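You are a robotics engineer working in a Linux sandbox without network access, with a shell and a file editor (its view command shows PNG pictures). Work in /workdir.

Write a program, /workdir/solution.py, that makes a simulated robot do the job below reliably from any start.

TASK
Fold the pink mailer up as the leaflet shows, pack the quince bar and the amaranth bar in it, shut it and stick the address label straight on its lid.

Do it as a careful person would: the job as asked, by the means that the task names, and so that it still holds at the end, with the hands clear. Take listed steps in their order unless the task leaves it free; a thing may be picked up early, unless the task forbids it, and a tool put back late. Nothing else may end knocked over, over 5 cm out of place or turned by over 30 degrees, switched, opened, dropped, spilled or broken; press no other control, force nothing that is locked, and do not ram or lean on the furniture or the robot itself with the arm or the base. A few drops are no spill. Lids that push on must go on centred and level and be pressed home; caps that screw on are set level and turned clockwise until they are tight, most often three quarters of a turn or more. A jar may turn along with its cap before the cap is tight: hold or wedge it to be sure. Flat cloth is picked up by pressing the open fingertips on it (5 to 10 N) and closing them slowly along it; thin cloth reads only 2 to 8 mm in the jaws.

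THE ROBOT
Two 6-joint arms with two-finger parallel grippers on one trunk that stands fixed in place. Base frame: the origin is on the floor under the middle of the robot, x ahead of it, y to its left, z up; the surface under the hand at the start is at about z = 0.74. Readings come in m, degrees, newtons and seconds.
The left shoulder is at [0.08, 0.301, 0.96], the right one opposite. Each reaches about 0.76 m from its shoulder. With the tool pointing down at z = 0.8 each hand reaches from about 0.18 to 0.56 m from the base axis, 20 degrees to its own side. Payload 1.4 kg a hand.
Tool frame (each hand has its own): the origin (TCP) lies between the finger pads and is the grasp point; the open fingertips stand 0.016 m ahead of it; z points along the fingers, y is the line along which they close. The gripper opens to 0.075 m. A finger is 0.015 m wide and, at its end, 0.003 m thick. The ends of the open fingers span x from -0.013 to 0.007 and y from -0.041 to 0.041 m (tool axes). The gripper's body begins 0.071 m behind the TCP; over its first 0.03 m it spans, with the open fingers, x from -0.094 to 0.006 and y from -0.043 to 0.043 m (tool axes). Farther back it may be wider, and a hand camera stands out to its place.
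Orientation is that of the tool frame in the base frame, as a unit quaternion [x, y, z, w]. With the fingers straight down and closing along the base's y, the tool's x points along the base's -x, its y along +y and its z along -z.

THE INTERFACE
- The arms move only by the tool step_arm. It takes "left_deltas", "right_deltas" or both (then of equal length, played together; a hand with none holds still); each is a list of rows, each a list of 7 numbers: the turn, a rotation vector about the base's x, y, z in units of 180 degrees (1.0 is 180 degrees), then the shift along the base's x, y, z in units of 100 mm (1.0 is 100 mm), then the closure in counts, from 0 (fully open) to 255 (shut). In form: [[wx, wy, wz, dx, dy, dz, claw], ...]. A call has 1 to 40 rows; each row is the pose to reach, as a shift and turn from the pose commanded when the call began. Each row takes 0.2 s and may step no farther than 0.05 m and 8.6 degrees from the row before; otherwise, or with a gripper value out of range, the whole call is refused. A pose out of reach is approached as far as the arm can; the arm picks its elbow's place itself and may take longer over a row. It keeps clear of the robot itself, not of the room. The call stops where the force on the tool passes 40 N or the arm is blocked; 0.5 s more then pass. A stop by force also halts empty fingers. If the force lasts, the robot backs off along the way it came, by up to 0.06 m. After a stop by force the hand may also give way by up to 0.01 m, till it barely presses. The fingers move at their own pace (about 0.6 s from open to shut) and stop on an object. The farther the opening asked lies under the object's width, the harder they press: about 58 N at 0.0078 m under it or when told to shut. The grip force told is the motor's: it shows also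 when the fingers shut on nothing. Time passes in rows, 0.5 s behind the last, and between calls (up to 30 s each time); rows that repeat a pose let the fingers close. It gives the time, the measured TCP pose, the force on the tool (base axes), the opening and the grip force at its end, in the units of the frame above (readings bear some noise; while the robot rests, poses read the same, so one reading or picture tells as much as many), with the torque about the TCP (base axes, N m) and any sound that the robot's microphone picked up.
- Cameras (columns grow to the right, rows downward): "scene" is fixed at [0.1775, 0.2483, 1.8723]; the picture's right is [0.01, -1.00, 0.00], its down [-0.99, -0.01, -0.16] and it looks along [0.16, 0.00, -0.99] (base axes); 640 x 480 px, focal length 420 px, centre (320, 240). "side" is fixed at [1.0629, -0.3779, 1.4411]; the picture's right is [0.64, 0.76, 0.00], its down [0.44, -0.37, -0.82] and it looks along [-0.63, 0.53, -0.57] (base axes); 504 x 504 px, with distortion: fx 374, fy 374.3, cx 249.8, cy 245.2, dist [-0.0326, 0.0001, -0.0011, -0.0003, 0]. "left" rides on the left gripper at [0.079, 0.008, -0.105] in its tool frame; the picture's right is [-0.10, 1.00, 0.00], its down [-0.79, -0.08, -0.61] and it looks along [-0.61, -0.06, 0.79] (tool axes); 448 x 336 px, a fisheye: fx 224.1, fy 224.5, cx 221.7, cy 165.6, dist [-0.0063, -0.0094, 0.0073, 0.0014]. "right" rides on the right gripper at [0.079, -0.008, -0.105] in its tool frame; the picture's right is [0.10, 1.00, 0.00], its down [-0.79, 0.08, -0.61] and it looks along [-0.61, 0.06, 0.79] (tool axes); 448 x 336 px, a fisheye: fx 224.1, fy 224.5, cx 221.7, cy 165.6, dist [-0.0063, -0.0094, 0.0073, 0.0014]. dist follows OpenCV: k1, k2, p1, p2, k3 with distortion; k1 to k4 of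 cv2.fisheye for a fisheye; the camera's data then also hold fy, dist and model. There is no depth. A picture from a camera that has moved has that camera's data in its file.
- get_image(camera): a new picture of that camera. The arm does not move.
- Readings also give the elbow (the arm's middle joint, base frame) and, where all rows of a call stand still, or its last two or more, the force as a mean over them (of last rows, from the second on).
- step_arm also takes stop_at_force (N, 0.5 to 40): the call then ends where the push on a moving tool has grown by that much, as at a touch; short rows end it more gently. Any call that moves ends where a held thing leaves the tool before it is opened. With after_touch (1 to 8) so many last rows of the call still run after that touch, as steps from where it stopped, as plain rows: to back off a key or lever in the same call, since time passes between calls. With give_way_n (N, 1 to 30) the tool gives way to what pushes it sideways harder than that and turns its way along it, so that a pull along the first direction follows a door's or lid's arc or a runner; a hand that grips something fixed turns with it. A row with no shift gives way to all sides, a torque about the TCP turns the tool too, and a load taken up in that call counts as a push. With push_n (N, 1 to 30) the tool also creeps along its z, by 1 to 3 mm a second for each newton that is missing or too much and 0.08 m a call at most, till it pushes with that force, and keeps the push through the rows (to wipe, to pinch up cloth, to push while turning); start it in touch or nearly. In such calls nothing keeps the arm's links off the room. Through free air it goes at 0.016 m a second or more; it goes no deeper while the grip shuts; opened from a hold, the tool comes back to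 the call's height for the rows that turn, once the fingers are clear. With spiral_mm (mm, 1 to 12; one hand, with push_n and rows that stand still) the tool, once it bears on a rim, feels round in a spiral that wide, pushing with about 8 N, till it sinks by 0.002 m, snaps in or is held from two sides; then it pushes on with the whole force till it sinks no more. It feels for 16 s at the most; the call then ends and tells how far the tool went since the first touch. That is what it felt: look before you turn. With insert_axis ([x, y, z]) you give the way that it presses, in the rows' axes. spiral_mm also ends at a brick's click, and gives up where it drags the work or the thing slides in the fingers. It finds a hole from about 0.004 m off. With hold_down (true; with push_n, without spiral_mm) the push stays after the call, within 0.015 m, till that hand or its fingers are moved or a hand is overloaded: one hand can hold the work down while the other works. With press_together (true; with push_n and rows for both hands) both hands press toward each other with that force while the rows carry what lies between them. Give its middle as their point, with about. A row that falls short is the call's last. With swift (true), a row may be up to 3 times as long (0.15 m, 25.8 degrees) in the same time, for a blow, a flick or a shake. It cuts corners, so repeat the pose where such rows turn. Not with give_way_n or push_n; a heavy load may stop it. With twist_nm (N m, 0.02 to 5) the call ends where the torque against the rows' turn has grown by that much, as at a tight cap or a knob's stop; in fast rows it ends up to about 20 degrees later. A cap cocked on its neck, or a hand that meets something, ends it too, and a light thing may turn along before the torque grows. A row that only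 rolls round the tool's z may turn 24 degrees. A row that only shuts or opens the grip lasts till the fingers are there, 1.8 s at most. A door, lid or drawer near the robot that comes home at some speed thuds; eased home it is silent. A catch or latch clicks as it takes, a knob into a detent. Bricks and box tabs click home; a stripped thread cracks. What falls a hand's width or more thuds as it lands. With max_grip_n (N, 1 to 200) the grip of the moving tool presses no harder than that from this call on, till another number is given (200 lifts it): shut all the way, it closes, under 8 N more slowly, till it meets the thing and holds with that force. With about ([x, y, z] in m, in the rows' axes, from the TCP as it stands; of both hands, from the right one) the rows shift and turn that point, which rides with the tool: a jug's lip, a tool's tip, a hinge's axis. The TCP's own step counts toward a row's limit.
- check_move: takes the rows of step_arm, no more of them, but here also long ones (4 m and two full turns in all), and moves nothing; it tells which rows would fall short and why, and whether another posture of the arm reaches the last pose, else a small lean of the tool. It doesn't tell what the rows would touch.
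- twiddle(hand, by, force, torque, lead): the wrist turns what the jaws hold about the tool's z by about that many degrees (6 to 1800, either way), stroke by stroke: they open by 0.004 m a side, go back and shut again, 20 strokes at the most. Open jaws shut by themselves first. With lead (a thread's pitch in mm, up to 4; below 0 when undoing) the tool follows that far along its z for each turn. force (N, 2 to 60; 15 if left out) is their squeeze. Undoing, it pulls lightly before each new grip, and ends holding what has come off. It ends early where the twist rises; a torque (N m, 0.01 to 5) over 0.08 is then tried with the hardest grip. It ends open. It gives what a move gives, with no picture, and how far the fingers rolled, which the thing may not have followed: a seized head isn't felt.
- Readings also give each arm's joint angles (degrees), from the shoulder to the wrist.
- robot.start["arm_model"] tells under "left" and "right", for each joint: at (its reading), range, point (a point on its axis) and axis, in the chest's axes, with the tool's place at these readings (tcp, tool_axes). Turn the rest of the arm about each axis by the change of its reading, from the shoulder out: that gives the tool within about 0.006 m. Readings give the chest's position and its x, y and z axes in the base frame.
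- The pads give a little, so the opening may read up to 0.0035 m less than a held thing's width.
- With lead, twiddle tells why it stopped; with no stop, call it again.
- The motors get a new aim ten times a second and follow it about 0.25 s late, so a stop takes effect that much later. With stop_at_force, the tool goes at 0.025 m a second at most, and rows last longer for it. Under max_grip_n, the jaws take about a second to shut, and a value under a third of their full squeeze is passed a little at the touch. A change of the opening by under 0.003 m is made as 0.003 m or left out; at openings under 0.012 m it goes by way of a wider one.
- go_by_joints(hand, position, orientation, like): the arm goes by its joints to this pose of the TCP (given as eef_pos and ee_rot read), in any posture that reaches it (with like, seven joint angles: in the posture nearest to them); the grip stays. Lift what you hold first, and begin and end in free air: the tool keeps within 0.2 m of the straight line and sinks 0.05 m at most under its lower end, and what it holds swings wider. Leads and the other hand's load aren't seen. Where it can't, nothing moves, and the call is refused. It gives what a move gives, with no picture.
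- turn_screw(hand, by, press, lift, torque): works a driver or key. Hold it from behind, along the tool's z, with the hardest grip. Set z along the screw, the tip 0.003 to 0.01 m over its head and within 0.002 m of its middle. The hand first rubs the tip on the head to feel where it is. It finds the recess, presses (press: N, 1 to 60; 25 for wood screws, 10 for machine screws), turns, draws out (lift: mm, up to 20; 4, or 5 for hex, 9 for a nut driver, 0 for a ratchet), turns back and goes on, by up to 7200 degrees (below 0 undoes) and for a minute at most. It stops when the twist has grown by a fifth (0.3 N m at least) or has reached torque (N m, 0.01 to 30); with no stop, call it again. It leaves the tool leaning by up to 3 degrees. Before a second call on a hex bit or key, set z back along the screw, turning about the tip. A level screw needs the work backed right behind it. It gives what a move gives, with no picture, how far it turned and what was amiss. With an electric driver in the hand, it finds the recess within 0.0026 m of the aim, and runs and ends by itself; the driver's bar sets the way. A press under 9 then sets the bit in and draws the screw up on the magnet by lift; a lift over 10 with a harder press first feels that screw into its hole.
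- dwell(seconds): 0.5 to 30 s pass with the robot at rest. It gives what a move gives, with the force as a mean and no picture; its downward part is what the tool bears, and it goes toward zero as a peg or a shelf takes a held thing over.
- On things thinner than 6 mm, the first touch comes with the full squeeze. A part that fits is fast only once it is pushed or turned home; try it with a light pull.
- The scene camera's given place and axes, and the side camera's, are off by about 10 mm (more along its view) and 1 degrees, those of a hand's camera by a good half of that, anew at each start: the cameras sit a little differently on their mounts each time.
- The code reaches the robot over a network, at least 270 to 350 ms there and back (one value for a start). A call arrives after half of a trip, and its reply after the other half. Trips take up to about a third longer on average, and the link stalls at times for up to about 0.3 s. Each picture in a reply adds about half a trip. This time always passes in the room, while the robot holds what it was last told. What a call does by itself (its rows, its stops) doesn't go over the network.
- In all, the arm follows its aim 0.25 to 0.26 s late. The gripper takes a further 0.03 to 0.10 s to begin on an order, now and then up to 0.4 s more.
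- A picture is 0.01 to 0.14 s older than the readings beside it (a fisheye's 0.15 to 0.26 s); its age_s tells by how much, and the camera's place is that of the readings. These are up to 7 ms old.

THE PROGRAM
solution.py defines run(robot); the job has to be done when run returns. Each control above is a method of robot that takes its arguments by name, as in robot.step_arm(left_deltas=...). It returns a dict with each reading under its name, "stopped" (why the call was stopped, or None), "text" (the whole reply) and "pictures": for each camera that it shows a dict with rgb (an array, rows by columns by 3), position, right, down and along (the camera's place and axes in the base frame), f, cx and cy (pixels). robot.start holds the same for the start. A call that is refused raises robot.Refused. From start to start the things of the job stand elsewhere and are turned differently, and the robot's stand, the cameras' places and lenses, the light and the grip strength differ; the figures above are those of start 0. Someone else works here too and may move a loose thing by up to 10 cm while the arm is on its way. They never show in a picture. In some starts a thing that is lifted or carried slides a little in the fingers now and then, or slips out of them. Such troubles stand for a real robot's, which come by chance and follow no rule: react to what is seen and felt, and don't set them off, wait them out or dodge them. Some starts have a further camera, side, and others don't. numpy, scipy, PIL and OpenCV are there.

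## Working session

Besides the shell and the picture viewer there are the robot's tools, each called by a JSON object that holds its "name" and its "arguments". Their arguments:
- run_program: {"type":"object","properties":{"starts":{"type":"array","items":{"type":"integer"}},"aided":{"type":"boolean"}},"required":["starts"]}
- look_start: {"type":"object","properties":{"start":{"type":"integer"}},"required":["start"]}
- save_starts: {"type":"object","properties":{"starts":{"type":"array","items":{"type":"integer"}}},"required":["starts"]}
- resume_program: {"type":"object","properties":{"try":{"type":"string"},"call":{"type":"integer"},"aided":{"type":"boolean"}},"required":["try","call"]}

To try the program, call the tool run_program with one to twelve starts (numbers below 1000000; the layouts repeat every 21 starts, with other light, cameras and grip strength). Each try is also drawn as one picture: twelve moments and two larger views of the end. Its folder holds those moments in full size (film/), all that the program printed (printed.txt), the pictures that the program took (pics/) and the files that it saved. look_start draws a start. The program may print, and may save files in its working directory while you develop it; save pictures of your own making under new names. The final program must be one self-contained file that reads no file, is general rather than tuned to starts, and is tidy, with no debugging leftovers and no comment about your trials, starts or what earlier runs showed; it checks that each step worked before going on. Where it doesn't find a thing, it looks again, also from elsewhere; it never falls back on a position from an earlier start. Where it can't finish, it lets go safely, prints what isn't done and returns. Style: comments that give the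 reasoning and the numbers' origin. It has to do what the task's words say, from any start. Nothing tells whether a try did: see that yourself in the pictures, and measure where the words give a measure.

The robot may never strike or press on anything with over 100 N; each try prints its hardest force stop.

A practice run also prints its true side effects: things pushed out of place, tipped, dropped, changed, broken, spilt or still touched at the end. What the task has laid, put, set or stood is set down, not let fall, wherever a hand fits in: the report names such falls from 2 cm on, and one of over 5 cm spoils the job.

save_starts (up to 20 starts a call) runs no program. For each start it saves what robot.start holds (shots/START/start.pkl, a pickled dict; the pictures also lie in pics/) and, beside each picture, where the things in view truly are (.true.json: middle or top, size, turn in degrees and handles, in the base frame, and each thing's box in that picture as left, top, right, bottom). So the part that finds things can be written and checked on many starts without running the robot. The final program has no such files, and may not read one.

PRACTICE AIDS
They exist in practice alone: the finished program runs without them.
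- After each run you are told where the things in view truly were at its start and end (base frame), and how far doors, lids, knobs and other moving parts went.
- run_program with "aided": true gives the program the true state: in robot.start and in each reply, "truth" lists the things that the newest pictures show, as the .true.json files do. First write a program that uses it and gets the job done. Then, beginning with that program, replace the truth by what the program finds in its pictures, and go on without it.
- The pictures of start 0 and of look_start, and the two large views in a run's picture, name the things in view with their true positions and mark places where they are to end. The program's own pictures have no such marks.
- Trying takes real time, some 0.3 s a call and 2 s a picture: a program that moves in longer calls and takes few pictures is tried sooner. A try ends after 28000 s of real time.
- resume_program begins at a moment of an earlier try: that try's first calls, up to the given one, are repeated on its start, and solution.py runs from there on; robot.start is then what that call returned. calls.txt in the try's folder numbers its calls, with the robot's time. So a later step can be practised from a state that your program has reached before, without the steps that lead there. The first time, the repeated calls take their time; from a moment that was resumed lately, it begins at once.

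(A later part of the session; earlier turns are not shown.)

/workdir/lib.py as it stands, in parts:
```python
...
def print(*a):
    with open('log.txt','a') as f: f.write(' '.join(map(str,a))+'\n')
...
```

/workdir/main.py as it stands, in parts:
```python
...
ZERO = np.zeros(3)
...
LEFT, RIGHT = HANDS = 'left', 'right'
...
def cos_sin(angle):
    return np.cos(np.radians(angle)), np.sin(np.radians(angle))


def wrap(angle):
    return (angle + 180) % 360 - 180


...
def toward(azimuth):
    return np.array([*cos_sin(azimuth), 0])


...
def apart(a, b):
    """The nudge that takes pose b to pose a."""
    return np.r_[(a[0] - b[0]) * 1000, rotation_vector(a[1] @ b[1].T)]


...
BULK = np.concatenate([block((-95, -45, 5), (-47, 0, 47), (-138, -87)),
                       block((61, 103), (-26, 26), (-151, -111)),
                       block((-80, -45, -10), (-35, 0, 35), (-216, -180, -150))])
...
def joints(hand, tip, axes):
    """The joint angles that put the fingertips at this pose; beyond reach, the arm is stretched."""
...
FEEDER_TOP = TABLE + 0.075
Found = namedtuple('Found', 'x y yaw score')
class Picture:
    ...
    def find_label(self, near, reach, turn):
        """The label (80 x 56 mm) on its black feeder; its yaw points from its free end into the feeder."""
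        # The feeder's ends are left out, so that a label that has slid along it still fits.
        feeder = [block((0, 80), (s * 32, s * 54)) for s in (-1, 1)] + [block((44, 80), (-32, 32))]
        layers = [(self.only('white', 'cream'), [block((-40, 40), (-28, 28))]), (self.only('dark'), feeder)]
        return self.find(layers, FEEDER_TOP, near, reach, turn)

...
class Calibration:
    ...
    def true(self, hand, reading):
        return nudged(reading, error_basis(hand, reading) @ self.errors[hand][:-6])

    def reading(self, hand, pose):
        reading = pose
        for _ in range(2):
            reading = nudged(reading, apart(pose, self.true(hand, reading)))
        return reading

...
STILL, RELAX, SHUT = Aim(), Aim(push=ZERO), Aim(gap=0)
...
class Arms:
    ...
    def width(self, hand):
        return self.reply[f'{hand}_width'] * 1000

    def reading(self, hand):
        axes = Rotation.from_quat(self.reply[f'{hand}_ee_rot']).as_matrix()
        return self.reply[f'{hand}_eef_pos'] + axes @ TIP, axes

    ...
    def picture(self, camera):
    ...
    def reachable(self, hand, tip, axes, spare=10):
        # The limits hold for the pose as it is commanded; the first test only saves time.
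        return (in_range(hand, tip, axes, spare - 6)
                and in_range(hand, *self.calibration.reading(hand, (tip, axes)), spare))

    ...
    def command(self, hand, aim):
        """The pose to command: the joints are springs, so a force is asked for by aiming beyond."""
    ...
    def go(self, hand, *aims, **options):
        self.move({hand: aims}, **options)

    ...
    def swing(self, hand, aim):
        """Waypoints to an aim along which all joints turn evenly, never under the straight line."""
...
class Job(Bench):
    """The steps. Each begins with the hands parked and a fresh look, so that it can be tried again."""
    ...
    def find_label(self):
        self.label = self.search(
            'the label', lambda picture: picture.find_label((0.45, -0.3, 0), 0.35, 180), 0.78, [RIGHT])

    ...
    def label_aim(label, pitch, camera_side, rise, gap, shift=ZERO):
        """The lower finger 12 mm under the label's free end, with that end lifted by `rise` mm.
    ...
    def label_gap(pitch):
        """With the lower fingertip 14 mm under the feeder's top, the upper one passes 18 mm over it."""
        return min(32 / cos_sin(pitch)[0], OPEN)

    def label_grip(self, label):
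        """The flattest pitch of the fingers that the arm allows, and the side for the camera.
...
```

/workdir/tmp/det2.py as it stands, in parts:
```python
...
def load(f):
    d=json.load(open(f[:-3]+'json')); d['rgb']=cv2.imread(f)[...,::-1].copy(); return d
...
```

```bash
cd /workdir; cat src/c_vision.py | sed -n 1,175p
```

```text
# ------------------------------------------------------------------------------------------ vision

BARS = {'quince bar': (20, 'red', 'cream'), 'amaranth bar': (18, 'tan', 'blue')}    # height, ends, band
FEEDER_TOP = TABLE + 0.075
Found = namedtuple('Found', 'x y yaw score')


class Picture:
    """A camera's picture with its lens, its pose and a mask for each colour that matters."""

    def __init__(self, data):
        self.lens = data
        axes = np.column_stack([data['right'], data['down'], data['along']])
        self.pose = self.told = np.array(data['position'], float), Rotation.from_matrix(axes).as_matrix()
        self.aslant = axes[2, 2] > -0.85                    # over 32 degrees: standing and flat walls look alike
        self.reading = self.basis = self.mount = None       # a hand camera's link to its arm
        self.rgb = cv2.GaussianBlur(data['rgb'].astype(np.float32), (0, 0), 0.7)
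        # The table is the white balance: its green is scaled to one fixed colour in every picture.
        red, blue, _ = self.chroma()
        table = (red < -0.03) & (blue < -0.03)
        if table.sum() > 3000:
            self.rgb *= np.float32([72, 97, 72]) / np.median(self.rgb[table], axis=0)
        red, blue, light = self.chroma()
        green = (red < -0.03) & (blue < -0.015)
        self.colour = {
            'green': green,
            'pink': (red > 0.045) & (red < 0.24) & (blue > -0.03) & (light > 170),
            'floor': (red > 0.1) & (blue < -0.035),
            'red': (red > 0.17) & (blue < -0.035),
            'tan': (red > 0.01) & (red < 0.16) & (blue < -0.085),
            'blue': (red < -0.02) & (blue > 0.012),
            'cream': (abs(red - 0.025) < 0.05) & (abs(blue + 0.045) < 0.045) & (light > 330),
            'white': (abs(red - 0.005) < 0.04) & (abs(blue + 0.02) < 0.04) & (light > 380),
            'dark': ~green & (abs(red) < 0.05) & (light < 300)}
        # The black gripper fills a hand camera's picture from row 130 down, and tells nothing.
        self.shown = np.ones(green.shape, np.float32)
        if data.get('model') == 'fisheye':
            self.shown[130:] = ~self.colour['dark'][130:]

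    def chroma(self):
        light = self.rgb.sum(2) + 30
        return (self.rgb[..., 0] - self.rgb[..., 1]) / light, (self.rgb[..., 2] - self.rgb[..., 1]) / light, light

    def any_of(self, *colours):
        return np.any([self.colour[name] for name in colours], axis=0).astype(np.float32) * self.shown

    def only(self, *colours):
        """Evidence for a thing of these colours: 1 where they show, -1 where anything else does."""
        return 2 * self.any_of(*colours) - self.shown

    def project(self, points, pose=None):
        place, axes = pose or self.pose
        x, y, z = np.moveaxis((points - place) @ axes, -1, 0)
        if self.lens.get('model') == 'fisheye':
            radius = np.hypot(x, y) + 1e-12
            angle = np.arctan2(radius, z)
            scale = angle * np.polyval([*self.lens['dist'][::-1], 1], np.minimum(angle, 1.4) ** 2) / radius
        else:
            scale = 1 / np.maximum(z, 1e-3)
        return np.stack([self.lens['f'] * x * scale + self.lens['cx'],
                         self.lens.get('fy', self.lens['f']) * y * scale + self.lens['cy']], -1)

    def on_plane(self, image, plane, cells, step):
        """The image as it lies on the plane z = 0 of a pose, `cells` steps to each side of its origin."""
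        line = np.arange(-cells, cells + 1) * step
        points = plane[0] + line[None, :, None] * plane[1][:, 0] + line[:, None, None] * plane[1][:, 1]
        pixels = self.project(points).astype(np.float32)
        return cv2.remap(image, pixels[..., 0], pixels[..., 1], cv2.INTER_LINEAR)

    def match(self, layers, plane, reach, yaws, step):
        """Slides and turns a thing over a plane to where it covers the most evidence.

        Each layer is an evidence image and the polygons of the thing that should cover it. Gives the
        shift and turn in the plane, and the mean evidence there.
        """
        eye = compose(inverse(plane), self.pose)[0]

        def shadow(points, yaw):
            points = points @ rotation(Z * yaw).T
            return (eye + (points - eye) * (eye[2] / np.maximum(eye[2] - points[:, 2:], 0.02)))[:, :2] / step

        corners = np.concatenate([polygon for _, polygons in layers for polygon in polygons])
        half = int(max(abs(shadow(corners, yaw)).max() for yaw in yaws)) + 2
        slack = round(reach / step)
        views = [self.on_plane(image, plane, half + slack, step) for image, _ in layers]
        best = Found(0, 0, 0, -np.inf)
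        for yaw in yaws:
            means = []
            for view, (_, polygons) in zip(views, layers):
                mask = np.zeros((2 * half + 1,) * 2, np.uint8)
                for polygon in polygons:
                    outline = np.round((shadow(polygon, yaw) + half) * 8).astype(np.int32)
                    cv2.fillPoly(mask, [outline if len(outline) > 8 else cv2.convexHull(outline)], 1, shift=3)
                means.append(cv2.matchTemplate(view, np.float32(mask / mask.sum()), cv2.TM_CCORR))
            # The worst layer counts most, so that a wide patch of one colour does not pass for the thing.
            _, score, _, (column, row) = cv2.minMaxLoc(0.6 * np.mean(means, 0) + 0.4 * np.min(means, 0))
            if score > best.score:
                best = Found((column - slack) * step, (row - slack) * step, yaw, score)
        return best

    def find(self, layers, height, near, reach, turn, step=0.003):
        """A level thing within `reach` and `turn` of near = (x, y, yaw): first coarsely, then finely."""
        x, y, yaw = near[:3]
        for reach, yaws, step in ((reach, span(-turn, turn, 5), step), (3 * step, span(-5, 5, 0.7), step / 3)):
            found = self.match(layers, standing(x, y, 0, height), reach, yaw + yaws, step)
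            x, y, yaw = x + found.x, y + found.y, found.yaw
        return Found(x, y, wrap(yaw), found.score)

    def find_table(self):
        """The table's corners in mm: the rectangle round the wide green patches, which leaves out its legs."""
        view = np.uint8(self.on_plane(self.any_of('green'), standing(0.5, 0, 0), 200, 0.004) > 0.5)
        view = cv2.morphologyEx(view, cv2.MORPH_OPEN, np.ones((15, 15), np.uint8))
        if not view.any():
            raise Trouble('the table is not in view')
        return np.float32(cv2.boxPoints(cv2.minAreaRect(cv2.findNonZero(view))) * 4 + (-300, -800))

    def tabletop(self, corners):
        """The mask of the table with these corners."""
        rim = np.concatenate([np.linspace(a, b, 40) for a, b in zip(corners, np.roll(corners, -1, 0))]) / 1000
        pixels = self.project(np.c_[rim, np.full(len(rim), TABLE)])
        return cv2.fillPoly(np.zeros(self.shown.shape, np.uint8), [np.int32(pixels)], 1) > 0

    def mind_table(self, corners):
        """Card in the shade is as brown as the floor; but in front of the table, no floor can show."""
        red, blue, light = self.chroma()
        self.colour['pink'] |= self.tabletop(corners) & (red > 0.045) & (blue > -0.06) & (light > 110)
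        self.colour['floor'] &= ~self.colour['pink']

    def find_mailer(self, state, reach, turn):
        polygons = [polygon - Z * TABLE for polygon in faces({**state, 'x': 0, 'y': 0, 'yaw': 0})]
        evidence = self.any_of('pink') - self.any_of('green', 'floor')
        return self.find([(evidence, polygons)], TABLE, [state[key] for key in PLACE], reach, turn, 0.006)

    def find_bar(self, name, near, reach, floor=0):
        """A bar (85 x 46 mm with a 54 mm paper band) that lies `floor` mm over the table."""
        height, ends, band = BARS[name]
        layers = [(self.shown - 2 * self.any_of('green', 'pink'), [block((-42.5, 42.5), (-23, 23), (-height, 0))]),
                  (self.only(ends), [block((s * 28, s * 42), (-22, 22)) for s in (-1, 1)]),
                  (self.any_of(band) * 1.3 - self.any_of(ends, 'green', 'pink'), [block((-26, 26), (-22, 22))])]
        return self.find(layers, TABLE + (floor + height) / 1000, (*near[:2], 0), reach, 90)

    def find_label(self, near, reach, turn):
        """The label (80 x 56 mm) on its black feeder; its yaw points from its free end into the feeder."""
        # The feeder's ends are left out, so that a label that has slid along it still fits.
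        feeder = [block((0, 80), (s * 32, s * 54)) for s in (-1, 1)] + [block((44, 80), (-32, 32))]
        layers = [(self.only('white', 'cream'), [block((-40, 40), (-28, 28))]), (self.only('dark'), feeder)]
        return self.find(layers, FEEDER_TOP, near, reach, turn)

    def find_stuck_label(self, near):
        """The label on the lid, by the pink that shows round it."""
        around = [block((-40, 40), (s * 31, s * 40)) for s in (-1, 1)]
        layers = [(self.only('white', 'cream'), [block((-40, 40), (-28, 28))]), (self.only('pink'), around)]
        return self.find(layers, TABLE + LID_TOP / 1000, near, 0.04, 45)

    def cover(self, state, pose=None):
        """The mask of the mailer as this picture would show it, at twice the picture's size."""
        mask = np.zeros(np.multiply(self.shown.shape, 2), np.uint8)
        for polygon in faces(state):
            pixels = np.clip(self.project(polygon, pose), -2000, 2000) * 2 + 0.5
            cv2.fillPoly(mask, [np.round(pixels * 8).astype(np.int32)], 1, shift=3)
        return mask

    def misfit(self, state):
        """The area where picture and state disagree, as a share of the pink area that they agree on."""
        mask = self.cover(state)[::2, ::2]
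        around = cv2.dilate(mask, np.ones((51, 51), np.uint8)) - mask
        pink = self.any_of('pink')
        return ((self.any_of('green', 'floor') * mask).sum() + (pink * around).sum()) / ((pink * mask).sum() + 1)

    def outline(self, state, pose):
        """The points of the panels' rims that have the table behind them, with their pixels and normals."""
        mask = self.cover(state, pose)
        size = np.array(self.shown.shape[::-1])
        parts = []
        for name, (origin, axes) in panel_poses(state).items():
```

```bash
cd /workdir; cat dev.py | cut -c1-220; ls runs/113_start31/state_*.pkl | tr '\n' ' '; ls exp* tmp/exp* 2>/dev/null | tr '\n' ' '
```

```text
"""logging around main.py: dev.log, pictures, job states for resume"""
import sys, os, pickle, inspect, time, traceback, json, glob
import numpy as np, cv2, main as M
from main import *
CFG=json.load(open('/workdir/cfg.json'))
NAMES={'front wall':'front','back wall':'back','lid':'lid','tuck flap':'tuck'}
for h in HANDS: NAMES.update({f'{h} outer wall':f'{h} outer',f'{h} wall top':f'{h} top',f'{h} inner wall':f'{h} inner',f'{h} front ear':f'{h} front ear',f'{h} back ear':f'{h} back ear',f'{h} lid wing':f'{h} wing'})
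SHORT=lambda n: ''.join(w[0] for w in n.split()).upper() if ' ' in n else n
def where():
    return [(f.function,f.lineno) for f in inspect.stack(0) if f.filename.endswith('main.py') and f.function not in ('move','go','picture','wait','attempt','run','<lambda>','<listcomp>','<genexpr>')]
class Spy:
    def __init__(s,r):
        s.r=r; s.Refused=r.Refused; s.start=r.start; s.n=CFG.get('call',0); s.log=open('dev.log','w'); s.T={}; s.shown={}; s.t=r.start['time']; s.take(r.start); s.job=None
    def say(s,*a): print(*a,file=s.log,flush=True)
    def take(s,d):
        s.t=d.get('time',s.t)
        for t in d.get('truth') or []:
            n=t['name']
            if n=='pink mailer': s.T['box']=(round(t['centre'][0]*1000),round(t['centre'][1]*1000),round(t['yaw']))+((f"tilt{t['tilt']}",) if t.get('tilt') else ())
            elif n[12:] in NAMES: s.T[NAMES[n[12:]]]=round(t['now'])
            elif n in BARS or n=='address label': s.T[n.split()[0] if n in BARS else 'label']=tuple(round(c*1000) for c in t['centre'])+(round(t['yaw']),)+((f"tilt{t['tilt']}",) if t.get('tilt') else ())
    def changes(s):
        out=[]
        for k,v in s.T.items():
            o=s.shown.get(k)
            big=o is None or (abs(v-o)>2 if not isinstance(v,tuple) else len(v)!=len(o) or any(abs(a-b)>1 if not isinstance(a,str) else a!=b for a,b in zip(v,o)))
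            if big:
                if not(o is None and v==0): out.append(f'{SHORT(k)}={v}'.replace(' ',''))
                s.shown[k]=v
        return ' '.join(out)
    def __getattr__(s,name):
        def call(**kw):
            w=where(); tag='<'.join(f'{a}:{b}' if i==0 else a for i,(a,b) in enumerate(w[:2]))
            try: d=getattr(s.r,name)(**kw)
            except s.Refused as e: s.say('REFUSED',tag,e); raise
            s.n+=1; s.take(d); x=[]
            if name=='step_arm':
                for h in HANDS:
                    if h+'_deltas' in kw:
                        j=s.job; old=j.reply; j.reply=d; p=j.tip(h); j.reply=old
                        x.append(h[0].upper()+str(np.round(j.on_box(p) if j.box else p*1000).astype(int).tolist()).replace(' ','')+f"w{d[h+'_width']*1000:.0f}f{np.linalg.norm(d[h+'_wrist_force']):.0f}")
            elif name=='get_image': x.append(kw['camera'])
            if d.get('stopped'): x.append('STOP '+str(d['stopped']))
            if d.get('heard'): x.append('HEARD '+str(d['heard']))
            if 'out of reach' in d['text']: x.append('REACH')
            s.say(s.n,f'{s.t:.0f}s',tag,*x,s.changes())
            if name=='get_image' and CFG.get('keep',True): s.last=d['pictures'][kw['camera']]
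            return d
        return call
class Dev(Job):
    def look(s,guesses=None,*k):
        super().look(guesses,*k); P=None; r=s.robot; T=r.T
        if CFG.get('off') and k: s.box.update(zip('xy',s.at(*CFG['off'])))
        r.say('   look',{SHORT(k):round(v*1000) if k in 'xy' else round(v) for k,v in s.box.items() if k in PLACE or k in (guesses or {})},'true',T.get('box'),{SHORT(k):T.get(k) for k in guesses or {}}); return P
    def calibrate(s,n):
        super().calibrate(n); r=s.robot
        r.say('   calibrated',[round(float(s.box[k]*m),1) for k,m in zip(PLACE,(1000,1000,1))],'true',r.T.get('box'),'views',len(s.calibration.views))
    def search(s,what,*a):
        f=super().search(what,*a); s.robot.say('   found',what,np.round(np.multiply(f,(1000,1000,1,100))).tolist()); return f
    def back_off(s):
        s.robot.say('   BACK OFF'); super().back_off()
    def attempt(s,name,step,tries=6):
        r=s.robot
        if s.skip and not name.startswith(s.skip): return True
        if s.until: return False
        s.skip=None
        st={k:v for k,v in s.__dict__.items() if k not in ('robot','reply','skip','until')}
        pickle.dump(st,open(f'state_{r.n}.pkl','wb')); r.say(f'== {name} (call {r.n})'); t=time.process_time()
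        def logged():
            try: step()
            except Trouble as e: r.say('   TROUBLE',e,where()[:1],traceback.extract_tb(e.__traceback__)[-1].lineno); raise
        ok=super().attempt(name,logged,CFG.get('tries',tries))
        s.until=bool(CFG.get('until')) and name.startswith(CFG['until'])
        return ok
def run(robot):
    spy=Spy(robot)
    def make(r):
        j=Dev(spy); spy.job=j; j.skip=CFG.get('step'); j.until=False
        if CFG.get('try'):
            j.__dict__.update(pickle.load(open(f"/workdir/runs/{CFG['try']}/state_{CFG['call']}.pkl",'rb')))
        j.box.update(CFG.get('box',{})); return j
    M.Job=make
    try:
        if CFG.get('exp'):
            import importlib, exp; importlib.reload(exp); getattr(exp,CFG['exp'])(make(spy))
        else: M.run(spy)
    except Exception: spy.say(traceback.format_exc()); raise
    finally: M.Job=Job
runs/113_start31/state_0.pkl runs/113_start31/state_109.pkl runs/113_start31/state_138.pkl runs/113_start31/state_150.pkl runs/113_start31/state_161.pkl runs/113_start31/state_212.pkl runs/113_start31/state_242.pkl runs/113_start31/state_272.pkl runs/113_start31/state_29.pkl runs/113_start31/state_293.pkl runs/113_start31/state_307.pkl runs/113_start31/state_332.pkl runs/113_start31/state_350.pkl runs/113_start31/state_405.pkl runs/113_start31/state_53.pkl exp.py 
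```

```bash
cd /workdir; cat src/d_arms.py
```

```text
# ------------------------------------------------------------------------------------- calibration

# An arm's errors: six joint offsets (degrees), the sag of joints 2 to 5 (degrees per N m), the shift of
# its shoulder (mm) and, last, the nudge of its camera on the mount. The doubts follow the stated few
# degrees and millimetres.
USUAL_ERRORS = np.r_[0, 0, -1, 0, 0, 0, 0, 0.3, 0.2, 0.2, np.zeros(9)]
ARM_DOUBT = np.r_[0.7, 0.9, 1.6, 2, 1.5, 2.8, 0.05, 0.08, 0.3, 0.3, 9, 5, 6, 6, 6, 7, 0.6, 0.6, 0.6]
SCENE_DOUBT = np.array([12, 12, 18, 1, 1, 1])
OPEN_TIPS = block((6,), (-39, 39))          # the open fingers' corners on the camera's side
View = namedtuple('View', 'camera picture stand on_blank weight')


def error_basis(hand, pose):
    """How each joint offset, each sag and the shoulder's shift nudge the fingertips at this pose."""
    lines, points, (tip, axes) = links(hand, joints(hand, *pose))
    jacobian = np.vstack([np.cross(lines, tip - points).T * np.radians(1000), lines.T])
    # Rough masses (kg) and centres of the links beyond each joint; the fitted sags take up the scale.
    masses = [(1.47, (points[1] + points[2]) / 2), (0.98, (points[2] + points[3]) / 2),
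              (0.47, (points[3] + points[4]) / 2), (0.4, points[4] + 0.02 * axes[:, 2]),
              (0.7, points[4] + 0.085 * axes[:, 2])]
    torques = [lines[k] @ sum(np.cross(centre - points[k], -9.81 * mass * Z) for mass, centre in masses[k - 1:])
               for k in range(1, 5)]
    return np.hstack([jacobian, jacobian[:, 1:5] * torques, np.eye(6, 3)])


class Calibration:
    """The errors of both arms and all three cameras, fitted to pictures of the flat blank."""

    def __init__(self):
        self.errors = {LEFT: USUAL_ERRORS, RIGHT: USUAL_ERRORS, 'scene': np.zeros(6)}
        self.views = []
        self.stands = []                    # the places (mm, mm, degrees) where the blank was viewed

    def true(self, hand, reading):
        return nudged(reading, error_basis(hand, reading) @ self.errors[hand][:-6])

    def reading(self, hand, pose):
        reading = pose
        for _ in range(2):
            reading = nudged(reading, apart(pose, self.true(hand, reading)))
        return reading

    @staticmethod
    def camera_pose(picture, errors):
        if picture.basis is None:
            return nudged(picture.told, errors)
        return compose(nudged(picture.reading, picture.basis @ errors[:-6]), nudged(picture.mount, errors[-6:]))

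    def view(self, camera, picture, state):
        """Where this picture was taken from, as seen from the blank; None if it doesn't show that."""
        found = picture.find_mailer(state, 0.15, 15)
        state = dict(zip(PLACE, found))
        fit = fit_camera(picture, state) if found.score > 0.15 else None
        if fit is None:
            return None
        pose, covariance = fit
        if camera in HANDS:                 # friction in the joints leaves this much unexplained
            covariance = covariance + np.diag([1.2, 1.2, 1.2, 0.18, 0.18, 0.18]) ** 2
        return View(camera, picture, len(self.stands), compose(inverse(box_pose(state)), pose),
                    np.linalg.cholesky(np.linalg.inv(covariance)).T)

    def add(self, views, state):
        """Fits all errors anew, with these views of the blank at one more stand; gives its place."""
        self.views += views
        self.stands.append([state['x'] * 1000, state['y'] * 1000, state['yaw']])
        # The fingertips in the hand's own pictures tie its camera to the point that does the work.
        tips = {}
        for hand in HANDS:
            pictures = [view.picture for view in self.views if view.camera == hand]
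            tips[hand] = pictures[0], find_fingertips(pictures, pictures[0].project(OPEN_TIPS, pictures[0].mount))

        def unpack(x):
            *errors, stands = np.split(x, np.cumsum([len(errors) for errors in self.errors.values()]))
            return dict(zip(self.errors, errors)), stands.reshape(-1, 3)

        def residuals(x):
            errors, stands = unpack(x)
            blanks = [standing(x / 1000, y / 1000, yaw) for x, y, yaw in stands]
            parts = [view.weight @ apart(self.camera_pose(view.picture, errors[view.camera]),
                                         compose(blanks[view.stand], view.on_blank)) for view in self.views]
            for hand, (picture, pixels) in tips.items():
                parts += [(picture.project(OPEN_TIPS, nudged(picture.mount, errors[hand][-6:])) - pixels).ravel(),
                          (errors[hand] - USUAL_ERRORS) / ARM_DOUBT]
            return np.concatenate(parts + [errors['scene'] / SCENE_DOUBT])

        x = np.concatenate([*self.errors.values(), *self.stands])
        self.errors, stands = unpack(least_squares(residuals, x, 2.5, 4)[0])
        self.stands = list(stands)
        return dict(zip(PLACE, stands[-1] / (1000, 1000, 1)))


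# ------------------------------------------------------------------------------------------ motion

# A waypoint: the fingertips' true place, the tool's axes, the jaws' gap (mm) and the force (N) that
# the fingertips are to exert there. What is left out stays as it was.
Aim = namedtuple('Aim', 'tip axes gap push', defaults=(None,) * 4)
STILL, RELAX, SHUT = Aim(), Aim(push=ZERO), Aim(gap=0)
OPEN = 75


class Arms:
    """Moves the fingertips to true places, with a force where one is asked for."""

    def __init__(self, robot):
        self.robot = robot
        self.reply = robot.start
        self.calibration = Calibration()
        self.heard = ''
        self.sent, self.aim = {}, {}
        for hand in HANDS:
            self.take_up(hand, min(self.width(hand), OPEN))

    def width(self, hand):
        return self.reply[f'{hand}_width'] * 1000

    def reading(self, hand):
        axes = Rotation.from_quat(self.reply[f'{hand}_ee_rot']).as_matrix()
        return self.reply[f'{hand}_eef_pos'] + axes @ TIP, axes

    def tip(self, hand):
        return self.calibration.true(hand, self.reading(hand))[0]

    def take_up(self, hand, gap):
        """Goes on from where the hand is: after a stop, the robot's command is its measured pose."""
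        self.sent[hand] = self.reading(hand)
        self.aim[hand] = Aim(*self.calibration.true(hand, self.sent[hand]), gap, ZERO)

    def picture(self, camera):
        picture = Picture(self.robot.get_image(camera=camera)['pictures'][camera])
        if camera in HANDS:
            picture.reading = self.reading(camera)
            picture.basis = error_basis(camera, picture.reading)
            picture.mount = compose(inverse(picture.reading), picture.told)
        picture.pose = self.calibration.camera_pose(picture, self.calibration.errors[camera])
        return picture

    def wait(self, seconds):
        self.reply = self.robot.dwell(seconds=seconds)

    def reachable(self, hand, tip, axes, spare=10):
        # The limits hold for the pose as it is commanded; the first test only saves time.
        return (in_range(hand, tip, axes, spare - 6)
                and in_range(hand, *self.calibration.reading(hand, (tip, axes)), spare))

    def leaning(self, hand, tip, axes, spare=8):
        """These axes with no more lean than the arm needs at that place; None if no lean will do."""
        return next((axes for axes in leans(hand, tip, axes, 36) if self.reachable(hand, tip, axes, spare)), None)

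    def command(self, hand, aim):
        """The pose to command: the joints are springs, so a force is asked for by aiming beyond."""
        tip, axes = self.calibration.reading(hand, aim[:2])
        if aim.push.any():
            angles = joints(hand, tip, axes)
            lines, points, _ = links(hand, angles)
            tip, axes = links(hand, angles + np.degrees(np.cross(lines, tip - points) @ aim.push / STIFFNESS))[2]
        # At the end of the arm's reach, a few degrees of lean do less harm than falling short.
        return tip, next((axes for axes in leans(hand, tip, axes, 12) if in_range(hand, tip, axes, 1)), axes)

    def rows(self, hand, aims, speed):
        """Cuts the way through these waypoints into rows of 0.2 s; gives them and the last waypoint."""
        def between(a, b, count):
            turn = rotation_vector(b[1] @ a[1].T)
            return [(a[0] + (b[0] - a[0]) * t, rotation(turn * t) @ a[1], t) for t in np.arange(1, count + 1) / count]

        def tcp(pose):
            return pose[0] - pose[1] @ TIP, pose[1]

        last, sent, rows = self.aim[hand], tcp(self.sent[hand]), []
        for aim in aims:
            aim = Aim(*(old if new is None else new for old, new in zip(last, aim)))
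            shift, turn = np.linalg.norm(apart(aim, last).reshape(2, 3), axis=1)
            count = max(shift / (speed * 200), turn / 8, abs(aim.gap - last.gap) / 18.8,
                        np.linalg.norm(aim.push - last.push) / 3, 1)
            for tip, axes, t in between(last, aim, int(np.ceil(count - 1e-6))):
                pose = tcp(self.command(hand, Aim(tip, axes, push=last.push + (aim.push - last.push) * t)))
                claw = round(255 * (1 - np.clip(last.gap + (aim.gap - last.gap) * t, 0, OPEN) / OPEN))
                # A row may step 50 mm and 8.6 degrees at the most.
                pieces = int((np.linalg.norm(apart(pose, sent).reshape(2, 3), axis=1) / (49, 8.5)).max()) + 1
                rows += [(place, axes, claw) for place, axes, _ in between(sent, pose, pieces)]
                sent = pose
            last = aim
        return rows, last

    def move(self, paths, speed=0.1, **options):
        """Moves each hand in `paths` through its waypoints; the one with the shorter way waits at its end."""
        plans = {hand: self.rows(hand, aims, speed) for hand, aims in paths.items()}
        count = max(len(rows) for rows, _ in plans.values())
        for first in range(0, count, 40):
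            deltas, ends = {}, {}
            for hand, (rows, _) in plans.items():
                rows = (rows + rows[-1:] * count)[first:min(first + 40, count)]
                tip, axes = self.sent[hand]
                deltas[f'{hand}_deltas'] = [
                    [*(rotation_vector(row[1] @ axes.T) / 180).tolist(),
                     *((row[0] - tip + axes @ TIP) * 10).tolist(), int(row[2])] for row in rows]
                ends[hand] = rows[-1][0] + rows[-1][1] @ TIP, rows[-1][1]
            try:
                self.reply = self.robot.step_arm(**deltas, **options)
            except self.robot.Refused as refusal:
                for hand in paths:
                    self.aim[hand] = Aim(*self.calibration.true(hand, self.sent[hand]), self.aim[hand].gap, ZERO)
                raise Trouble(f'a move was refused: {refusal}')
            self.heard += str(self.reply.get('heard', ''))
            self.sent.update(ends)
            if self.reply['stopped'] or 'out of reach' in self.reply['text']:
                for hand in HANDS if self.reply['stopped'] else paths:
                    self.take_up(hand, self.width(hand) if hand in paths else self.aim[hand].gap)
                raise Trouble(self.reply['stopped'] or 'a pose was out of reach')
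        self.aim.update({hand: last for hand, (_, last) in plans.items()})

    def go(self, hand, *aims, **options):
        self.move({hand: aims}, **options)

    def shifted(self, hand, by, **changes):
        return Aim(self.aim[hand].tip + by, **changes)

    def raised(self, hand, aim, by):
        """An aim shifted by this vector, where the wrist may need more lean."""
        axes = self.leaning(hand, aim.tip + by, aim.axes, 5)
        return Aim(aim.tip + by, aim.axes if axes is None else axes, aim.gap)

    def swing(self, hand, aim):
        """Waypoints to an aim along which all joints turn evenly, never under the straight line."""
        start = self.aim[hand]
        first, last = joints(hand, *start[:2]), joints(hand, *aim[:2])
        count = int((np.linalg.norm(apart(aim, start).reshape(2, 3), axis=1) / (35, 6.5)).max()) + 1
        way = []
        for t in np.arange(1, count) / count:
            tip, axes = links(hand, first + (last - first) * t)[2]
            tip[2] = max(tip[2], start.tip[2] + (aim.tip[2] - start.tip[2]) * t)
            way.append(Aim(tip, axes, aim.gap))
        return way + [aim]

    def park(self, *hands, out=60):
        """Swings the hands out to their sides, where they hide nothing from the scene camera."""
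        paths = {}
        for hand in hands or HANDS:
            turn = -out * SIGN[hand]
            tip = shoulder(hand) + 0.285 * toward(turn) - 0.01 * Z
            if np.linalg.norm(self.aim[hand].tip - tip) > 0.005:
                paths[hand] = self.swing(hand, Aim(tip, lean(turn, 5, turn + 180)))
        if paths:
            self.move(paths, speed=0.24)

    def settle(self, hand):
        """After a row that fell short, the robot's command is not known; going by joints sets it anew."""
        tip, axes = self.sent[hand]
        try:
            self.reply = self.robot.go_by_joints(hand=hand, position=(tip - axes @ TIP).tolist(),
                                                 orientation=Rotation.from_matrix(axes).as_quat().tolist())
        except self.robot.Refused as refusal:
            raise Trouble(f'a move was refused: {refusal}')
```

```bash
cd /workdir; cat > exp.py <<'EOF'
import numpy as np, cv2
from main import *
def prep(j):
    j.find_label(); label=j.label; self=j
    for _ in range(4):
        pitch, camera_side = self.label_grip(label)
        view = self.label_aim(label, pitch, camera_side, 0, 52, 55 * Z - 22 * toward(label.yaw))
        aside = view._replace(tip=view.tip - 0.035 * view.axes[:, 0])
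        self.go(RIGHT, *self.swing(RIGHT, aside if self.reachable(RIGHT, *aside[:2], 2) else view), STILL, speed=0.2)
        seen = self.picture(RIGHT).find_label(label, 0.13, 30)
        settled = np.hypot(seen.x - label.x, seen.y - label.y) < 0.015 and abs(wrap(seen.yaw - label.yaw)) < 5
        label = seen
        if settled: break
    j.robot.say('label',np.round(np.multiply(label,(1000,1000,1,100)),1),'pitch',pitch,camera_side)
    return label,pitch,camera_side
def show(j,label,pitch,tag,pics):
    t,ax=j.calibration.true(RIGHT,j.reading(RIGHT)); into=toward(label.yaw); w=j.width(RIGHT)
    up=into*cos_sin(pitch)[1]+Z*cos_sin(pitch)[0]
    f=lambda p:(round((p-np.array([label.x,label.y,0]))@into*1000+40,1),round((p[2]-FEEDER_TOP)*1000,1))
    p=j.robot.get_image(camera='right')['pictures']['right']; pics.append(p['rgb'])
    j.robot.say('   ',tag,'lower tip',f(t-w/2000*up),'upper',f(t+w/2000*up),'w',round(w,1),j.robot.T.get('label'))
def one(j):
    label,pitch,side=prep(j); pics=[]; self=j
    aim=lambda rise,gap,shift=ZERO: j.label_aim(label,pitch,side,rise,gap,shift)
    wide, behind, under = self.label_gap(pitch), -22 * toward(label.yaw), (12 * cos_sin(pitch)[1] - 14) * Z
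    self.go(RIGHT, aim(0, wide, behind + 45 * Z), aim(0, wide, behind + under), speed=0.12); show(j,label,pitch,'behind',pics)
    self.go(RIGHT, aim(0, wide, under), STILL, speed=0.04); show(j,label,pitch,'under',pics)
    R=pitch/3.2
    for r,g in [(0,wide),(R/3,wide),(2*R/3,wide),(R,wide),(R,wide*.75),(R,wide*.5),(R,wide*.25),(R,0)]:
        self.go(RIGHT,aim(r,g),STILL,speed=0.015); show(j,label,pitch,f'{r:.0f} {g:.0f}',pics)
    pics=[p[40:300,60:400] for p in pics]
    cv2.imwrite('/workdir/tmp/x.png',np.vstack([np.hstack(pics[:5]),np.hstack(pics[5:10])])[...,::-1])
EOF
echo '{"try":"113_start31","call":405,"exp":"one"}' > cfg.json; grep -n "" runs/113_start31/calls.txt | sed -n 404,408p | cut -c1-120
```

```text
404:404 1156.6 s get_image
405:405 1161.7 s step_arm
406:406 1162.1 s get_image
407:407 1162.9 s get_image
408:408 1169.0 s step_arm
```

{"name": "resume_program", "arguments": {"try": "113_start31", "call": 405, "aided": true}}

```text
start 31: the program ran to its end; ended at 1191 s after 23 calls; force stops 0; side effects: dulces label is still touched; picture: runs/114_start31/film.png
truly, at the start (base frame, m): pink mailer middle [0.495, -0.106, 0.741], turned 1.0 degrees; quince bar middle [0.443, 0.288, 0.75], turned -122.0 degrees; pink mailer inside top [0.495, -0.102, 0.743], turned 1.0 degrees; amaranth bar middle [0.415, 0.423, 0.749], turned 52.0 degrees; address label middle [0.314, -0.318, 0.815], turned -105.0 degrees; pink mailer left inner wall middle [0.298, -0.109, 0.741], turned to -0.0 degrees (shut 90.0, open 0.0); pink mailer left wall top middle [0.335, -0.108, 0.741], turned to -0.0 degrees (shut 90.0, open 0.0); pink mailer left outer wall middle [0.372, -0.108, 0.741], turned to -0.0 degrees (shut 90.0, open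 0.0); pink mailer left front ear middle [0.388, -0.191, 0.741], turned to -0.0 degrees (shut 90.0, open 0.0); pink mailer left back ear middle [0.386, -0.023, 0.741], turned to 0.0 degrees (shut 90.0, open 0.0); pink mailer left lid wing middle [0.39, 0.062, 0.741], turned to 0.0 degrees (shut 90.0, open 0.0); pink mailer tuck flap middle [0.491, 0.144, 0.741], turned to -0.0 degrees (shut 90.0, open 0.0); label feeder middle [0.356, -0.329, 0.777], turned -105.0 degrees; pink mailer lid middle [0.492, 0.064, 0.741], turned to -0.0 degrees (shut 90.0, open 0.0); pink mailer front wall middle [0.496, -0.191, 0.741], turned to 0.0 degrees (shut 90.0, open 0.0); pink mailer back wall middle [0.493, -0.02, 0.741], turned to -0.0 degrees (shut 90.0, open 0.0)
truly, at the end (base frame, m): pink mailer middle [0.395, 0.065, 0.741], turned -81.0 degrees; quince bar middle [0.394, 0.063, 0.753], turned 100.0 degrees; pink mailer inside top [0.399, 0.066, 0.743], turned -81.0 degrees; amaranth bar middle [0.395, 0.062, 0.772], turned -82.0 degrees; address label middle [0.322, -0.319, 0.827], turned -105.0 degrees; label feeder middle [0.356, -0.329, 0.777], turned -104.0 degrees; pink mailer right front ear middle [0.38, -0.024, 0.774], turned to 89.4 degrees (shut 90.0, open 0.0); pink mailer right wall top middle [0.409, -0.019, 0.809], turned to 93.8 degrees (shut 90.0, open 0.0); pink mailer right outer wall middle [0.409, -0.023, 0.776], turned to 89.6 degrees (shut 90.0, open 0.0); pink mailer right inner wall middle [0.408, -0.015, 0.776], turned to 85.6 degrees (shut 90.0, open 0.0); pink mailer right lid wing middle [0.409, -0.011, 0.782], turned to 89.5 degrees (shut 90.0, open 0.0); pink mailer right back ear middle [0.437, -0.015, 0.774], turned to 89.5 degrees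 (shut 90.0, open 0.0); pink mailer front wall middle [0.344, 0.057, 0.775], turned to 89.3 degrees (shut 90.0, open 0.0); pink mailer tuck flap middle [0.347, 0.057, 0.775], turned to 88.2 degrees (shut 90.0, open 0.0); pink mailer lid middle [0.396, 0.065, 0.807], turned to 91.4 degrees (shut 90.0, open 0.0); pink mailer back wall middle [0.446, 0.073, 0.776], turned to 91.1 degrees (shut 90.0, open 0.0)
truly, parts that move: pink mailer left inner wall turns from 90 (shut) to 0 (open) degrees: -0 at the start, -0.2 to 112.5 on the way, 89 at the end; pink mailer left wall top turns from 90 (shut) to 0 (open) degrees: -0 at the start, -18.7 to 97.6 on the way, 90.4 at the end; pink mailer left outer wall turns from 90 (shut) to 0 (open) degrees: -0 at the start, -0 to 90.5 on the way, 89.6 at the end; pink mailer left front ear turns from 90 (shut) to 0 (open) degrees: -0 at the start, -28.6 to 161.7 on the way, 89.4 at the end; pink mailer left back ear turns from 90 (shut) to 0 (open) degrees: 0 at the start, -27.9 to 159.5 on the way, 89.5 at the end; pink mailer left lid wing turns from 90 (shut) to 0 (open) degrees: 0 at the start, 0 to 150.3 on the way, 89.1 at the end; pink mailer tuck flap turns from 90 (shut) to 0 (open) degrees: -0 at the start, -0 to 126.5 on the way, 88.2 at the end; pink mailer lid turns from 90 (shut) to 0 (open) degrees: -0 at the start, -11.3 to 91.5 on the way, 91.4 at the end
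```

```bash
cd /workdir; grep "^    \|^label" runs/114_start31/dev.log | cut -c1-200
```

```text
label [ 316.  -317.   -14.7   97.8] pitch 65 -1
    behind lower tip (np.float64(-18.3), np.float64(-16.2)) upper (np.float64(49.6), np.float64(15.5)) w 74.9 (314, -318, 815, -105)
    under lower tip (np.float64(2.9), np.float64(-16.9)) upper (np.float64(70.8), np.float64(14.8)) w 74.9 (314, -318, 815, -105)
    0 75 lower tip (np.float64(3.6), np.float64(-13.4)) upper (np.float64(71.5), np.float64(18.3)) w 74.9 (314, -318, 815, -105)
    7 75 lower tip (np.float64(4.2), np.float64(-7.6)) upper (np.float64(72.1), np.float64(24.0)) w 74.9 (314, -318, 815, -105)
    14 75 lower tip (np.float64(5.7), np.float64(-0.5)) upper (np.float64(73.6), np.float64(31.1)) w 74.9 (314, -318, 820, -105)
    20 75 lower tip (np.float64(7.8), np.float64(6.5)) upper (np.float64(75.6), np.float64(38.2)) w 74.9 (316, -318, 823, -105)
    20 56 lower tip (np.float64(7.7), np.float64(7.0)) upper (np.float64(58.4), np.float64(30.6)) w 55.9 (316, -318, 823, -105)
    20 38 lower tip (np.float64(7.2), np.float64(5.6)) upper (np.float64(40.6), np.float64(21.2)) w 36.9 (316, -318, 823, -104, 'tilt1')
    20 19 lower tip (np.float64(7.8), np.float64(6.0)) upper (np.float64(25.0), np.float64(14.0)) w 19.0 (316, -318, 824, -104, 'tilt13')
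    20 0 lower tip (np.float64(19.7), np.float64(12.9)) upper (np.float64(20.0), np.float64(13.1)) w 0.4 (322, -319, 827, -105)
```

View /workdir/tmp/x.png

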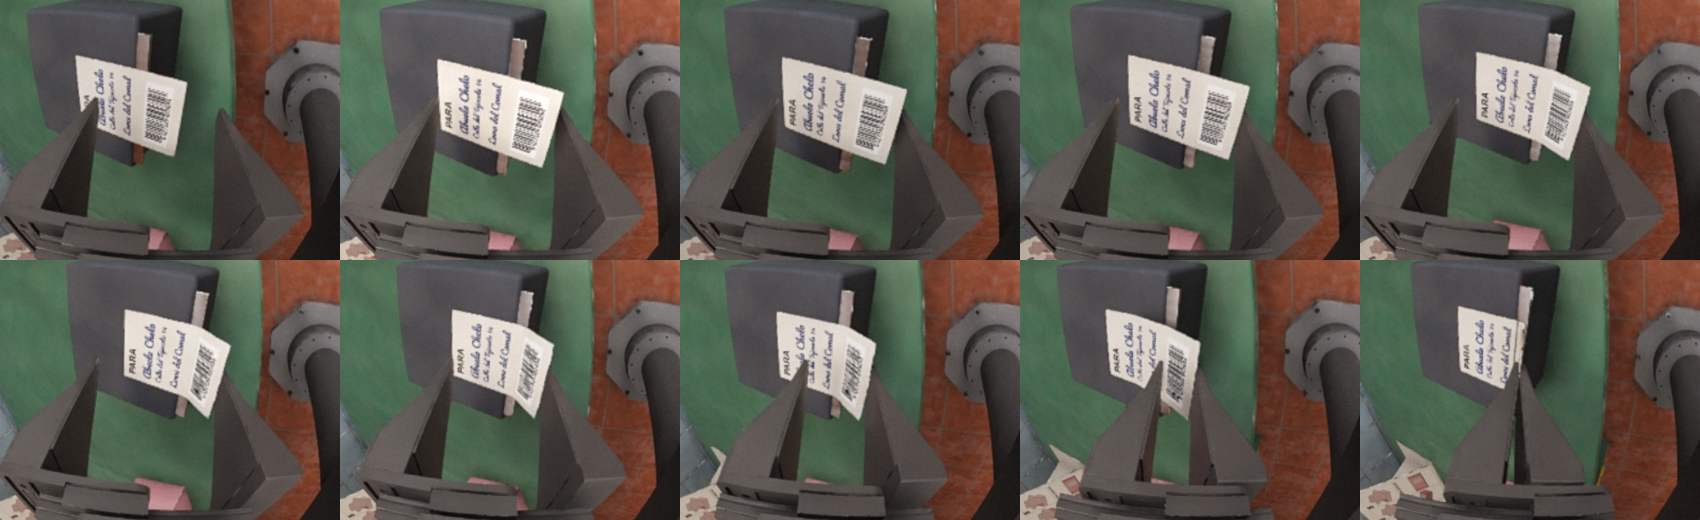

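```bash
cd /workdir; grep -v "^    " runs/114_start31/dev.log | tail -9 | cut -c1-160; tail -4 runs/114_start31/calls.txt; sed -n '/^def joints/,/^def leans/p' src/a_geometry.py; sed -n '/^def leans/,/^def /p' src/a_geometry.py | head -20; python3 - <<'EOF'
import json,glob
for f in sorted(glob.glob('/workdir/runs/114_start31/pics/*right.json'))[-5:]:
    d=json.load(open(f)); print(f[-14:],{k:d[k] for k in ('position','along')})
EOF
```

```text
420 1181s  right 
421 1183s  R[366,-148,94]w56f2 
422 1183s  right 
423 1185s  R[363,-156,88]w37f1 label=(316,-318,823,-104,'tilt1')
424 1185s  right 
425 1188s  R[359,-163,85]w19f2 label=(316,-318,824,-104,'tilt13')
426 1188s  right 
427 1190s  R[359,-159,88]w0f6 label=(322,-319,827,-105)
428 1190s  right 
425 1187.7 s step_arm
426 1188.0 s get_image
427 1190.0 s step_arm
428 1190.3 s get_image
def joints(hand, tip, axes):
    """The joint angles that put the fingertips at this pose; beyond reach, the arm is stretched."""
    along = axes[:, 2]
    wrist = tip - TO_TIP[0] * along + TO_TIP[2] * axes[:, 0] - shoulder(hand)
    yaw = np.arctan2(wrist[1], wrist[0])
    out = toward(np.degrees(yaw))
    across = np.array([-out[1], out[0], 0])
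    pitch = (np.arctan2(-along[2], along @ out) + np.pi / 2) % (2 * np.pi) - np.pi / 2
    link = np.cos(pitch) * out - np.sin(pitch) * Z
    bend = wrist - 0.074 * link - 0.02 * out
    upper, fore, distance = 0.264, np.hypot(0.245, 0.06), np.linalg.norm(bend)
    inner = np.arccos(np.clip((upper ** 2 + fore ** 2 - distance ** 2) / (2 * upper * fore), -1, 1))
    lift = np.pi / 2 - np.arctan2(bend[2], bend @ out) - np.arctan2(fore * np.sin(inner),
                                                                    upper - fore * np.cos(inner))
    elbow = np.pi - inner + np.arctan2(0.06, 0.245)
    unrolled = -np.sin(pitch) * out - np.cos(pitch) * Z
    roll = np.arctan2(-axes[:, 1] @ unrolled, axes[:, 0] @ unrolled)
    return np.degrees([yaw, lift, elbow, pitch - lift - elbow + np.pi / 2,
                       np.arcsin(np.clip(along @ across, -1, 1)), roll])


def links(hand, angles):
    """The joints' axes, a point on each, and the pose of the fingertips."""
    place, axes, lines, points = shoulder(hand), np.eye(3), [], []
    for (offset, axis), angle in zip(CHAIN, angles - np.array([0, 0, 90, 0, 0, 0])):
        place = place + axes @ offset
        lines.append(axes @ axis)
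        points.append(place)
        axes = axes @ rotation(axis * angle)
    return np.array(lines), np.array(points), (place + axes @ TO_TIP, axes @ np.column_stack([-Z, Y, X]))


def in_range(hand, tip, axes, spare):
    """Whether the pose leaves `spare` degrees at each joint and keeps off the robot's chest."""
    angles = joints(hand, tip, axes)
    bulk = BULK @ axes.T + tip
    # With the elbow nearly straight (14 degrees) or folded, the joints' friction reads as a great force,
    # which stops the arm; so it needs more to spare. The chest's keep-out ends at x = 0.172 and z = 0.925.
    elbow = min((angles[2] - 17) / 4, (175 - angles[2]) / 2.4)
    return (min((angles - RANGES[:, 0]).min(), (RANGES[:, 1] - angles).min(), elbow) > spare
            and not np.any((bulk[:, 0] < 0.178) & (bulk[:, 2] < 0.935)))


def leans(hand, tip, axes, farthest):
def leans(hand, tip, axes, farthest):
    """These axes as they are, and then leaning ever more out from the shoulder, or in toward it."""
    line = toward(heading(hand, tip) - 90)
    return (rotation(line * tilt) @ axes for tilt in sorted(np.arange(-8, 19) * farthest / 18, key=abs))


def lowest(axes, gap=0):
474_right.json {'position': [0.2599, -0.3858, 0.949], 'along': [0.3907, 0.5235, -0.7572]}
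476_right.json {'position': [0.2524, -0.3838, 0.9457], 'along': [0.3826, 0.5276, -0.7586]}
478_right.json {'position': [0.2428, -0.3809, 0.9404], 'along': [0.3862, 0.5217, -0.7608]}
480_right.json {'position': [0.235, -0.3791, 0.9364], 'along': [0.3876, 0.5281, -0.7556]}
482_right.json {'position': [0.2333, -0.3766, 0.9375], 'along': [0.4262, 0.5132, -0.745]}
```

```bash
cd /workdir; sed -n '/^TABLE/,/^def wrap/p' src/a_geometry.py | head -40; grep -n "BULK\|RANGES =\|TO_TIP =" src/a_geometry.py; cat > tmp/t1.py <<'EOF'
import sys,pickle; sys.path.insert(0,'/workdir')
from main import *
st=pickle.load(open('/workdir/runs/113_start31/state_405.pkl','rb'))
j=Job.__new__(Job); j.__dict__.update(st)
label=Found(0.316,-0.317,-14.7,1)
for pitch in (60,65,70,75):
  for gap in (75,19,10,0):
    a=j.label_aim(label,pitch,-1,pitch/3.2,gap); r=j.calibration.reading(RIGHT,a[:2])
    b=BULK@r[1].T+r[0]
    c=j.command(RIGHT,a._replace(push=ZERO))
    print(pitch,gap,np.round(joints(RIGHT,*r),1),np.round(b[b[:,2]<0.935][:,0].min(),3),np.round(b[:,0].min(),3),np.round(apart(c,r),1))
EOF
python3 tmp/t1.py
```

```text
TABLE = 0.74
LEFT, RIGHT = HANDS = 'left', 'right'
SIGN = {LEFT: -1, RIGHT: 1}                 # the side of the mailer that a hand works on
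OTHER = {LEFT: RIGHT, RIGHT: LEFT}


class Trouble(Exception):
    """A move was stopped, or a check found that a step has not worked."""


# ---------------------------------------------------------------------------------------- geometry

def cos_sin(angle):
    return np.cos(np.radians(angle)), np.sin(np.radians(angle))


def wrap(angle):
111:RANGES = np.array([(-140, 140), (-88, 118), (2, 175), (-88, 88), (-88, 88), (-118, 118)])
114:TO_TIP = np.array([0.1823, 0, -0.045])                  # the same point, from the wrist's centre
116:BULK = np.concatenate([block((-95, -45, 5), (-47, 0, 47), (-138, -87)),
165:    bulk = BULK @ axes.T + tip
60 75 [ 14.3 -14.6 154.8  13.7 -12.7 -66.2] 0.222 0.19 [0. 0. 0. 0. 0. 0.]
60 19 [ 18.4 -17.3 160.4  11.8 -14.5 -62.4] 0.189 0.166 [0. 0. 0. 0. 0. 0.]
60 10 [ 19.1 -17.7 161.3  11.5 -14.8 -61.7] 0.185 0.162 [0. 0. 0. 0. 0. 0.]
60 0 [ 20.  -18.1 162.3  11.3 -15.2 -60.9] 0.181 0.158 [0. 0. 0. 0. 0. 0.]
65 75 [ 12.2 -11.2 150.2  19.1  -9.7 -67.1] 0.23 0.206 [0. 0. 0. 0. 0. 0.]
65 19 [ 15.9 -14.7 156.   17.6 -11.1 -63.6] 0.197 0.181 [0. 0. 0. 0. 0. 0.]
65 10 [ 16.5 -15.2 156.9  17.4 -11.3 -63. ] 0.193 0.177 [0. 0. 0. 0. 0. 0.]
65 0 [ 17.3 -15.8 157.8  17.2 -11.6 -62.2] 0.189 0.172 [0. 0. 0. 0. 0. 0.]
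70 75 [ 10.3  -7.5 145.6  24.3  -6.9 -68.2] 0.239 0.222 [0. 0. 0. 0. 0. 0.]
70 19 [ 13.6 -11.5 151.4  23.1  -8.  -64.9] 0.213 0.197 [0. 0. 0. 0. 0. 0.]
70 10 [ 14.2 -12.2 152.3  23.   -8.1 -64.4] 0.209 0.192 [0. 0. 0. 0. 0. 0.]
70 0 [ 14.9 -12.9 153.3  22.8  -8.4 -63.7] 0.204 0.188 [0. 0. 0. 0. 0. 0.]
75 75 [  8.6  -3.5 140.9  29.5  -4.5 -69.2] 0.248 0.238 [0. 0. 0. 0. 0. 0.]
75 19 [ 11.6  -8.  146.8  28.5  -5.2 -66.3] 0.221 0.212 [0. 0. 0. 0. 0. 0.]
75 10 [ 12.1  -8.7 147.8  28.4  -5.3 -65.7] 0.217 0.208 [0. 0. 0. 0. 0. 0.]
75 0 [ 12.8  -9.6 148.8  28.3  -5.4 -65.1] 0.212 0.203 [0. 0. 0. 0. 0. 0.]
```

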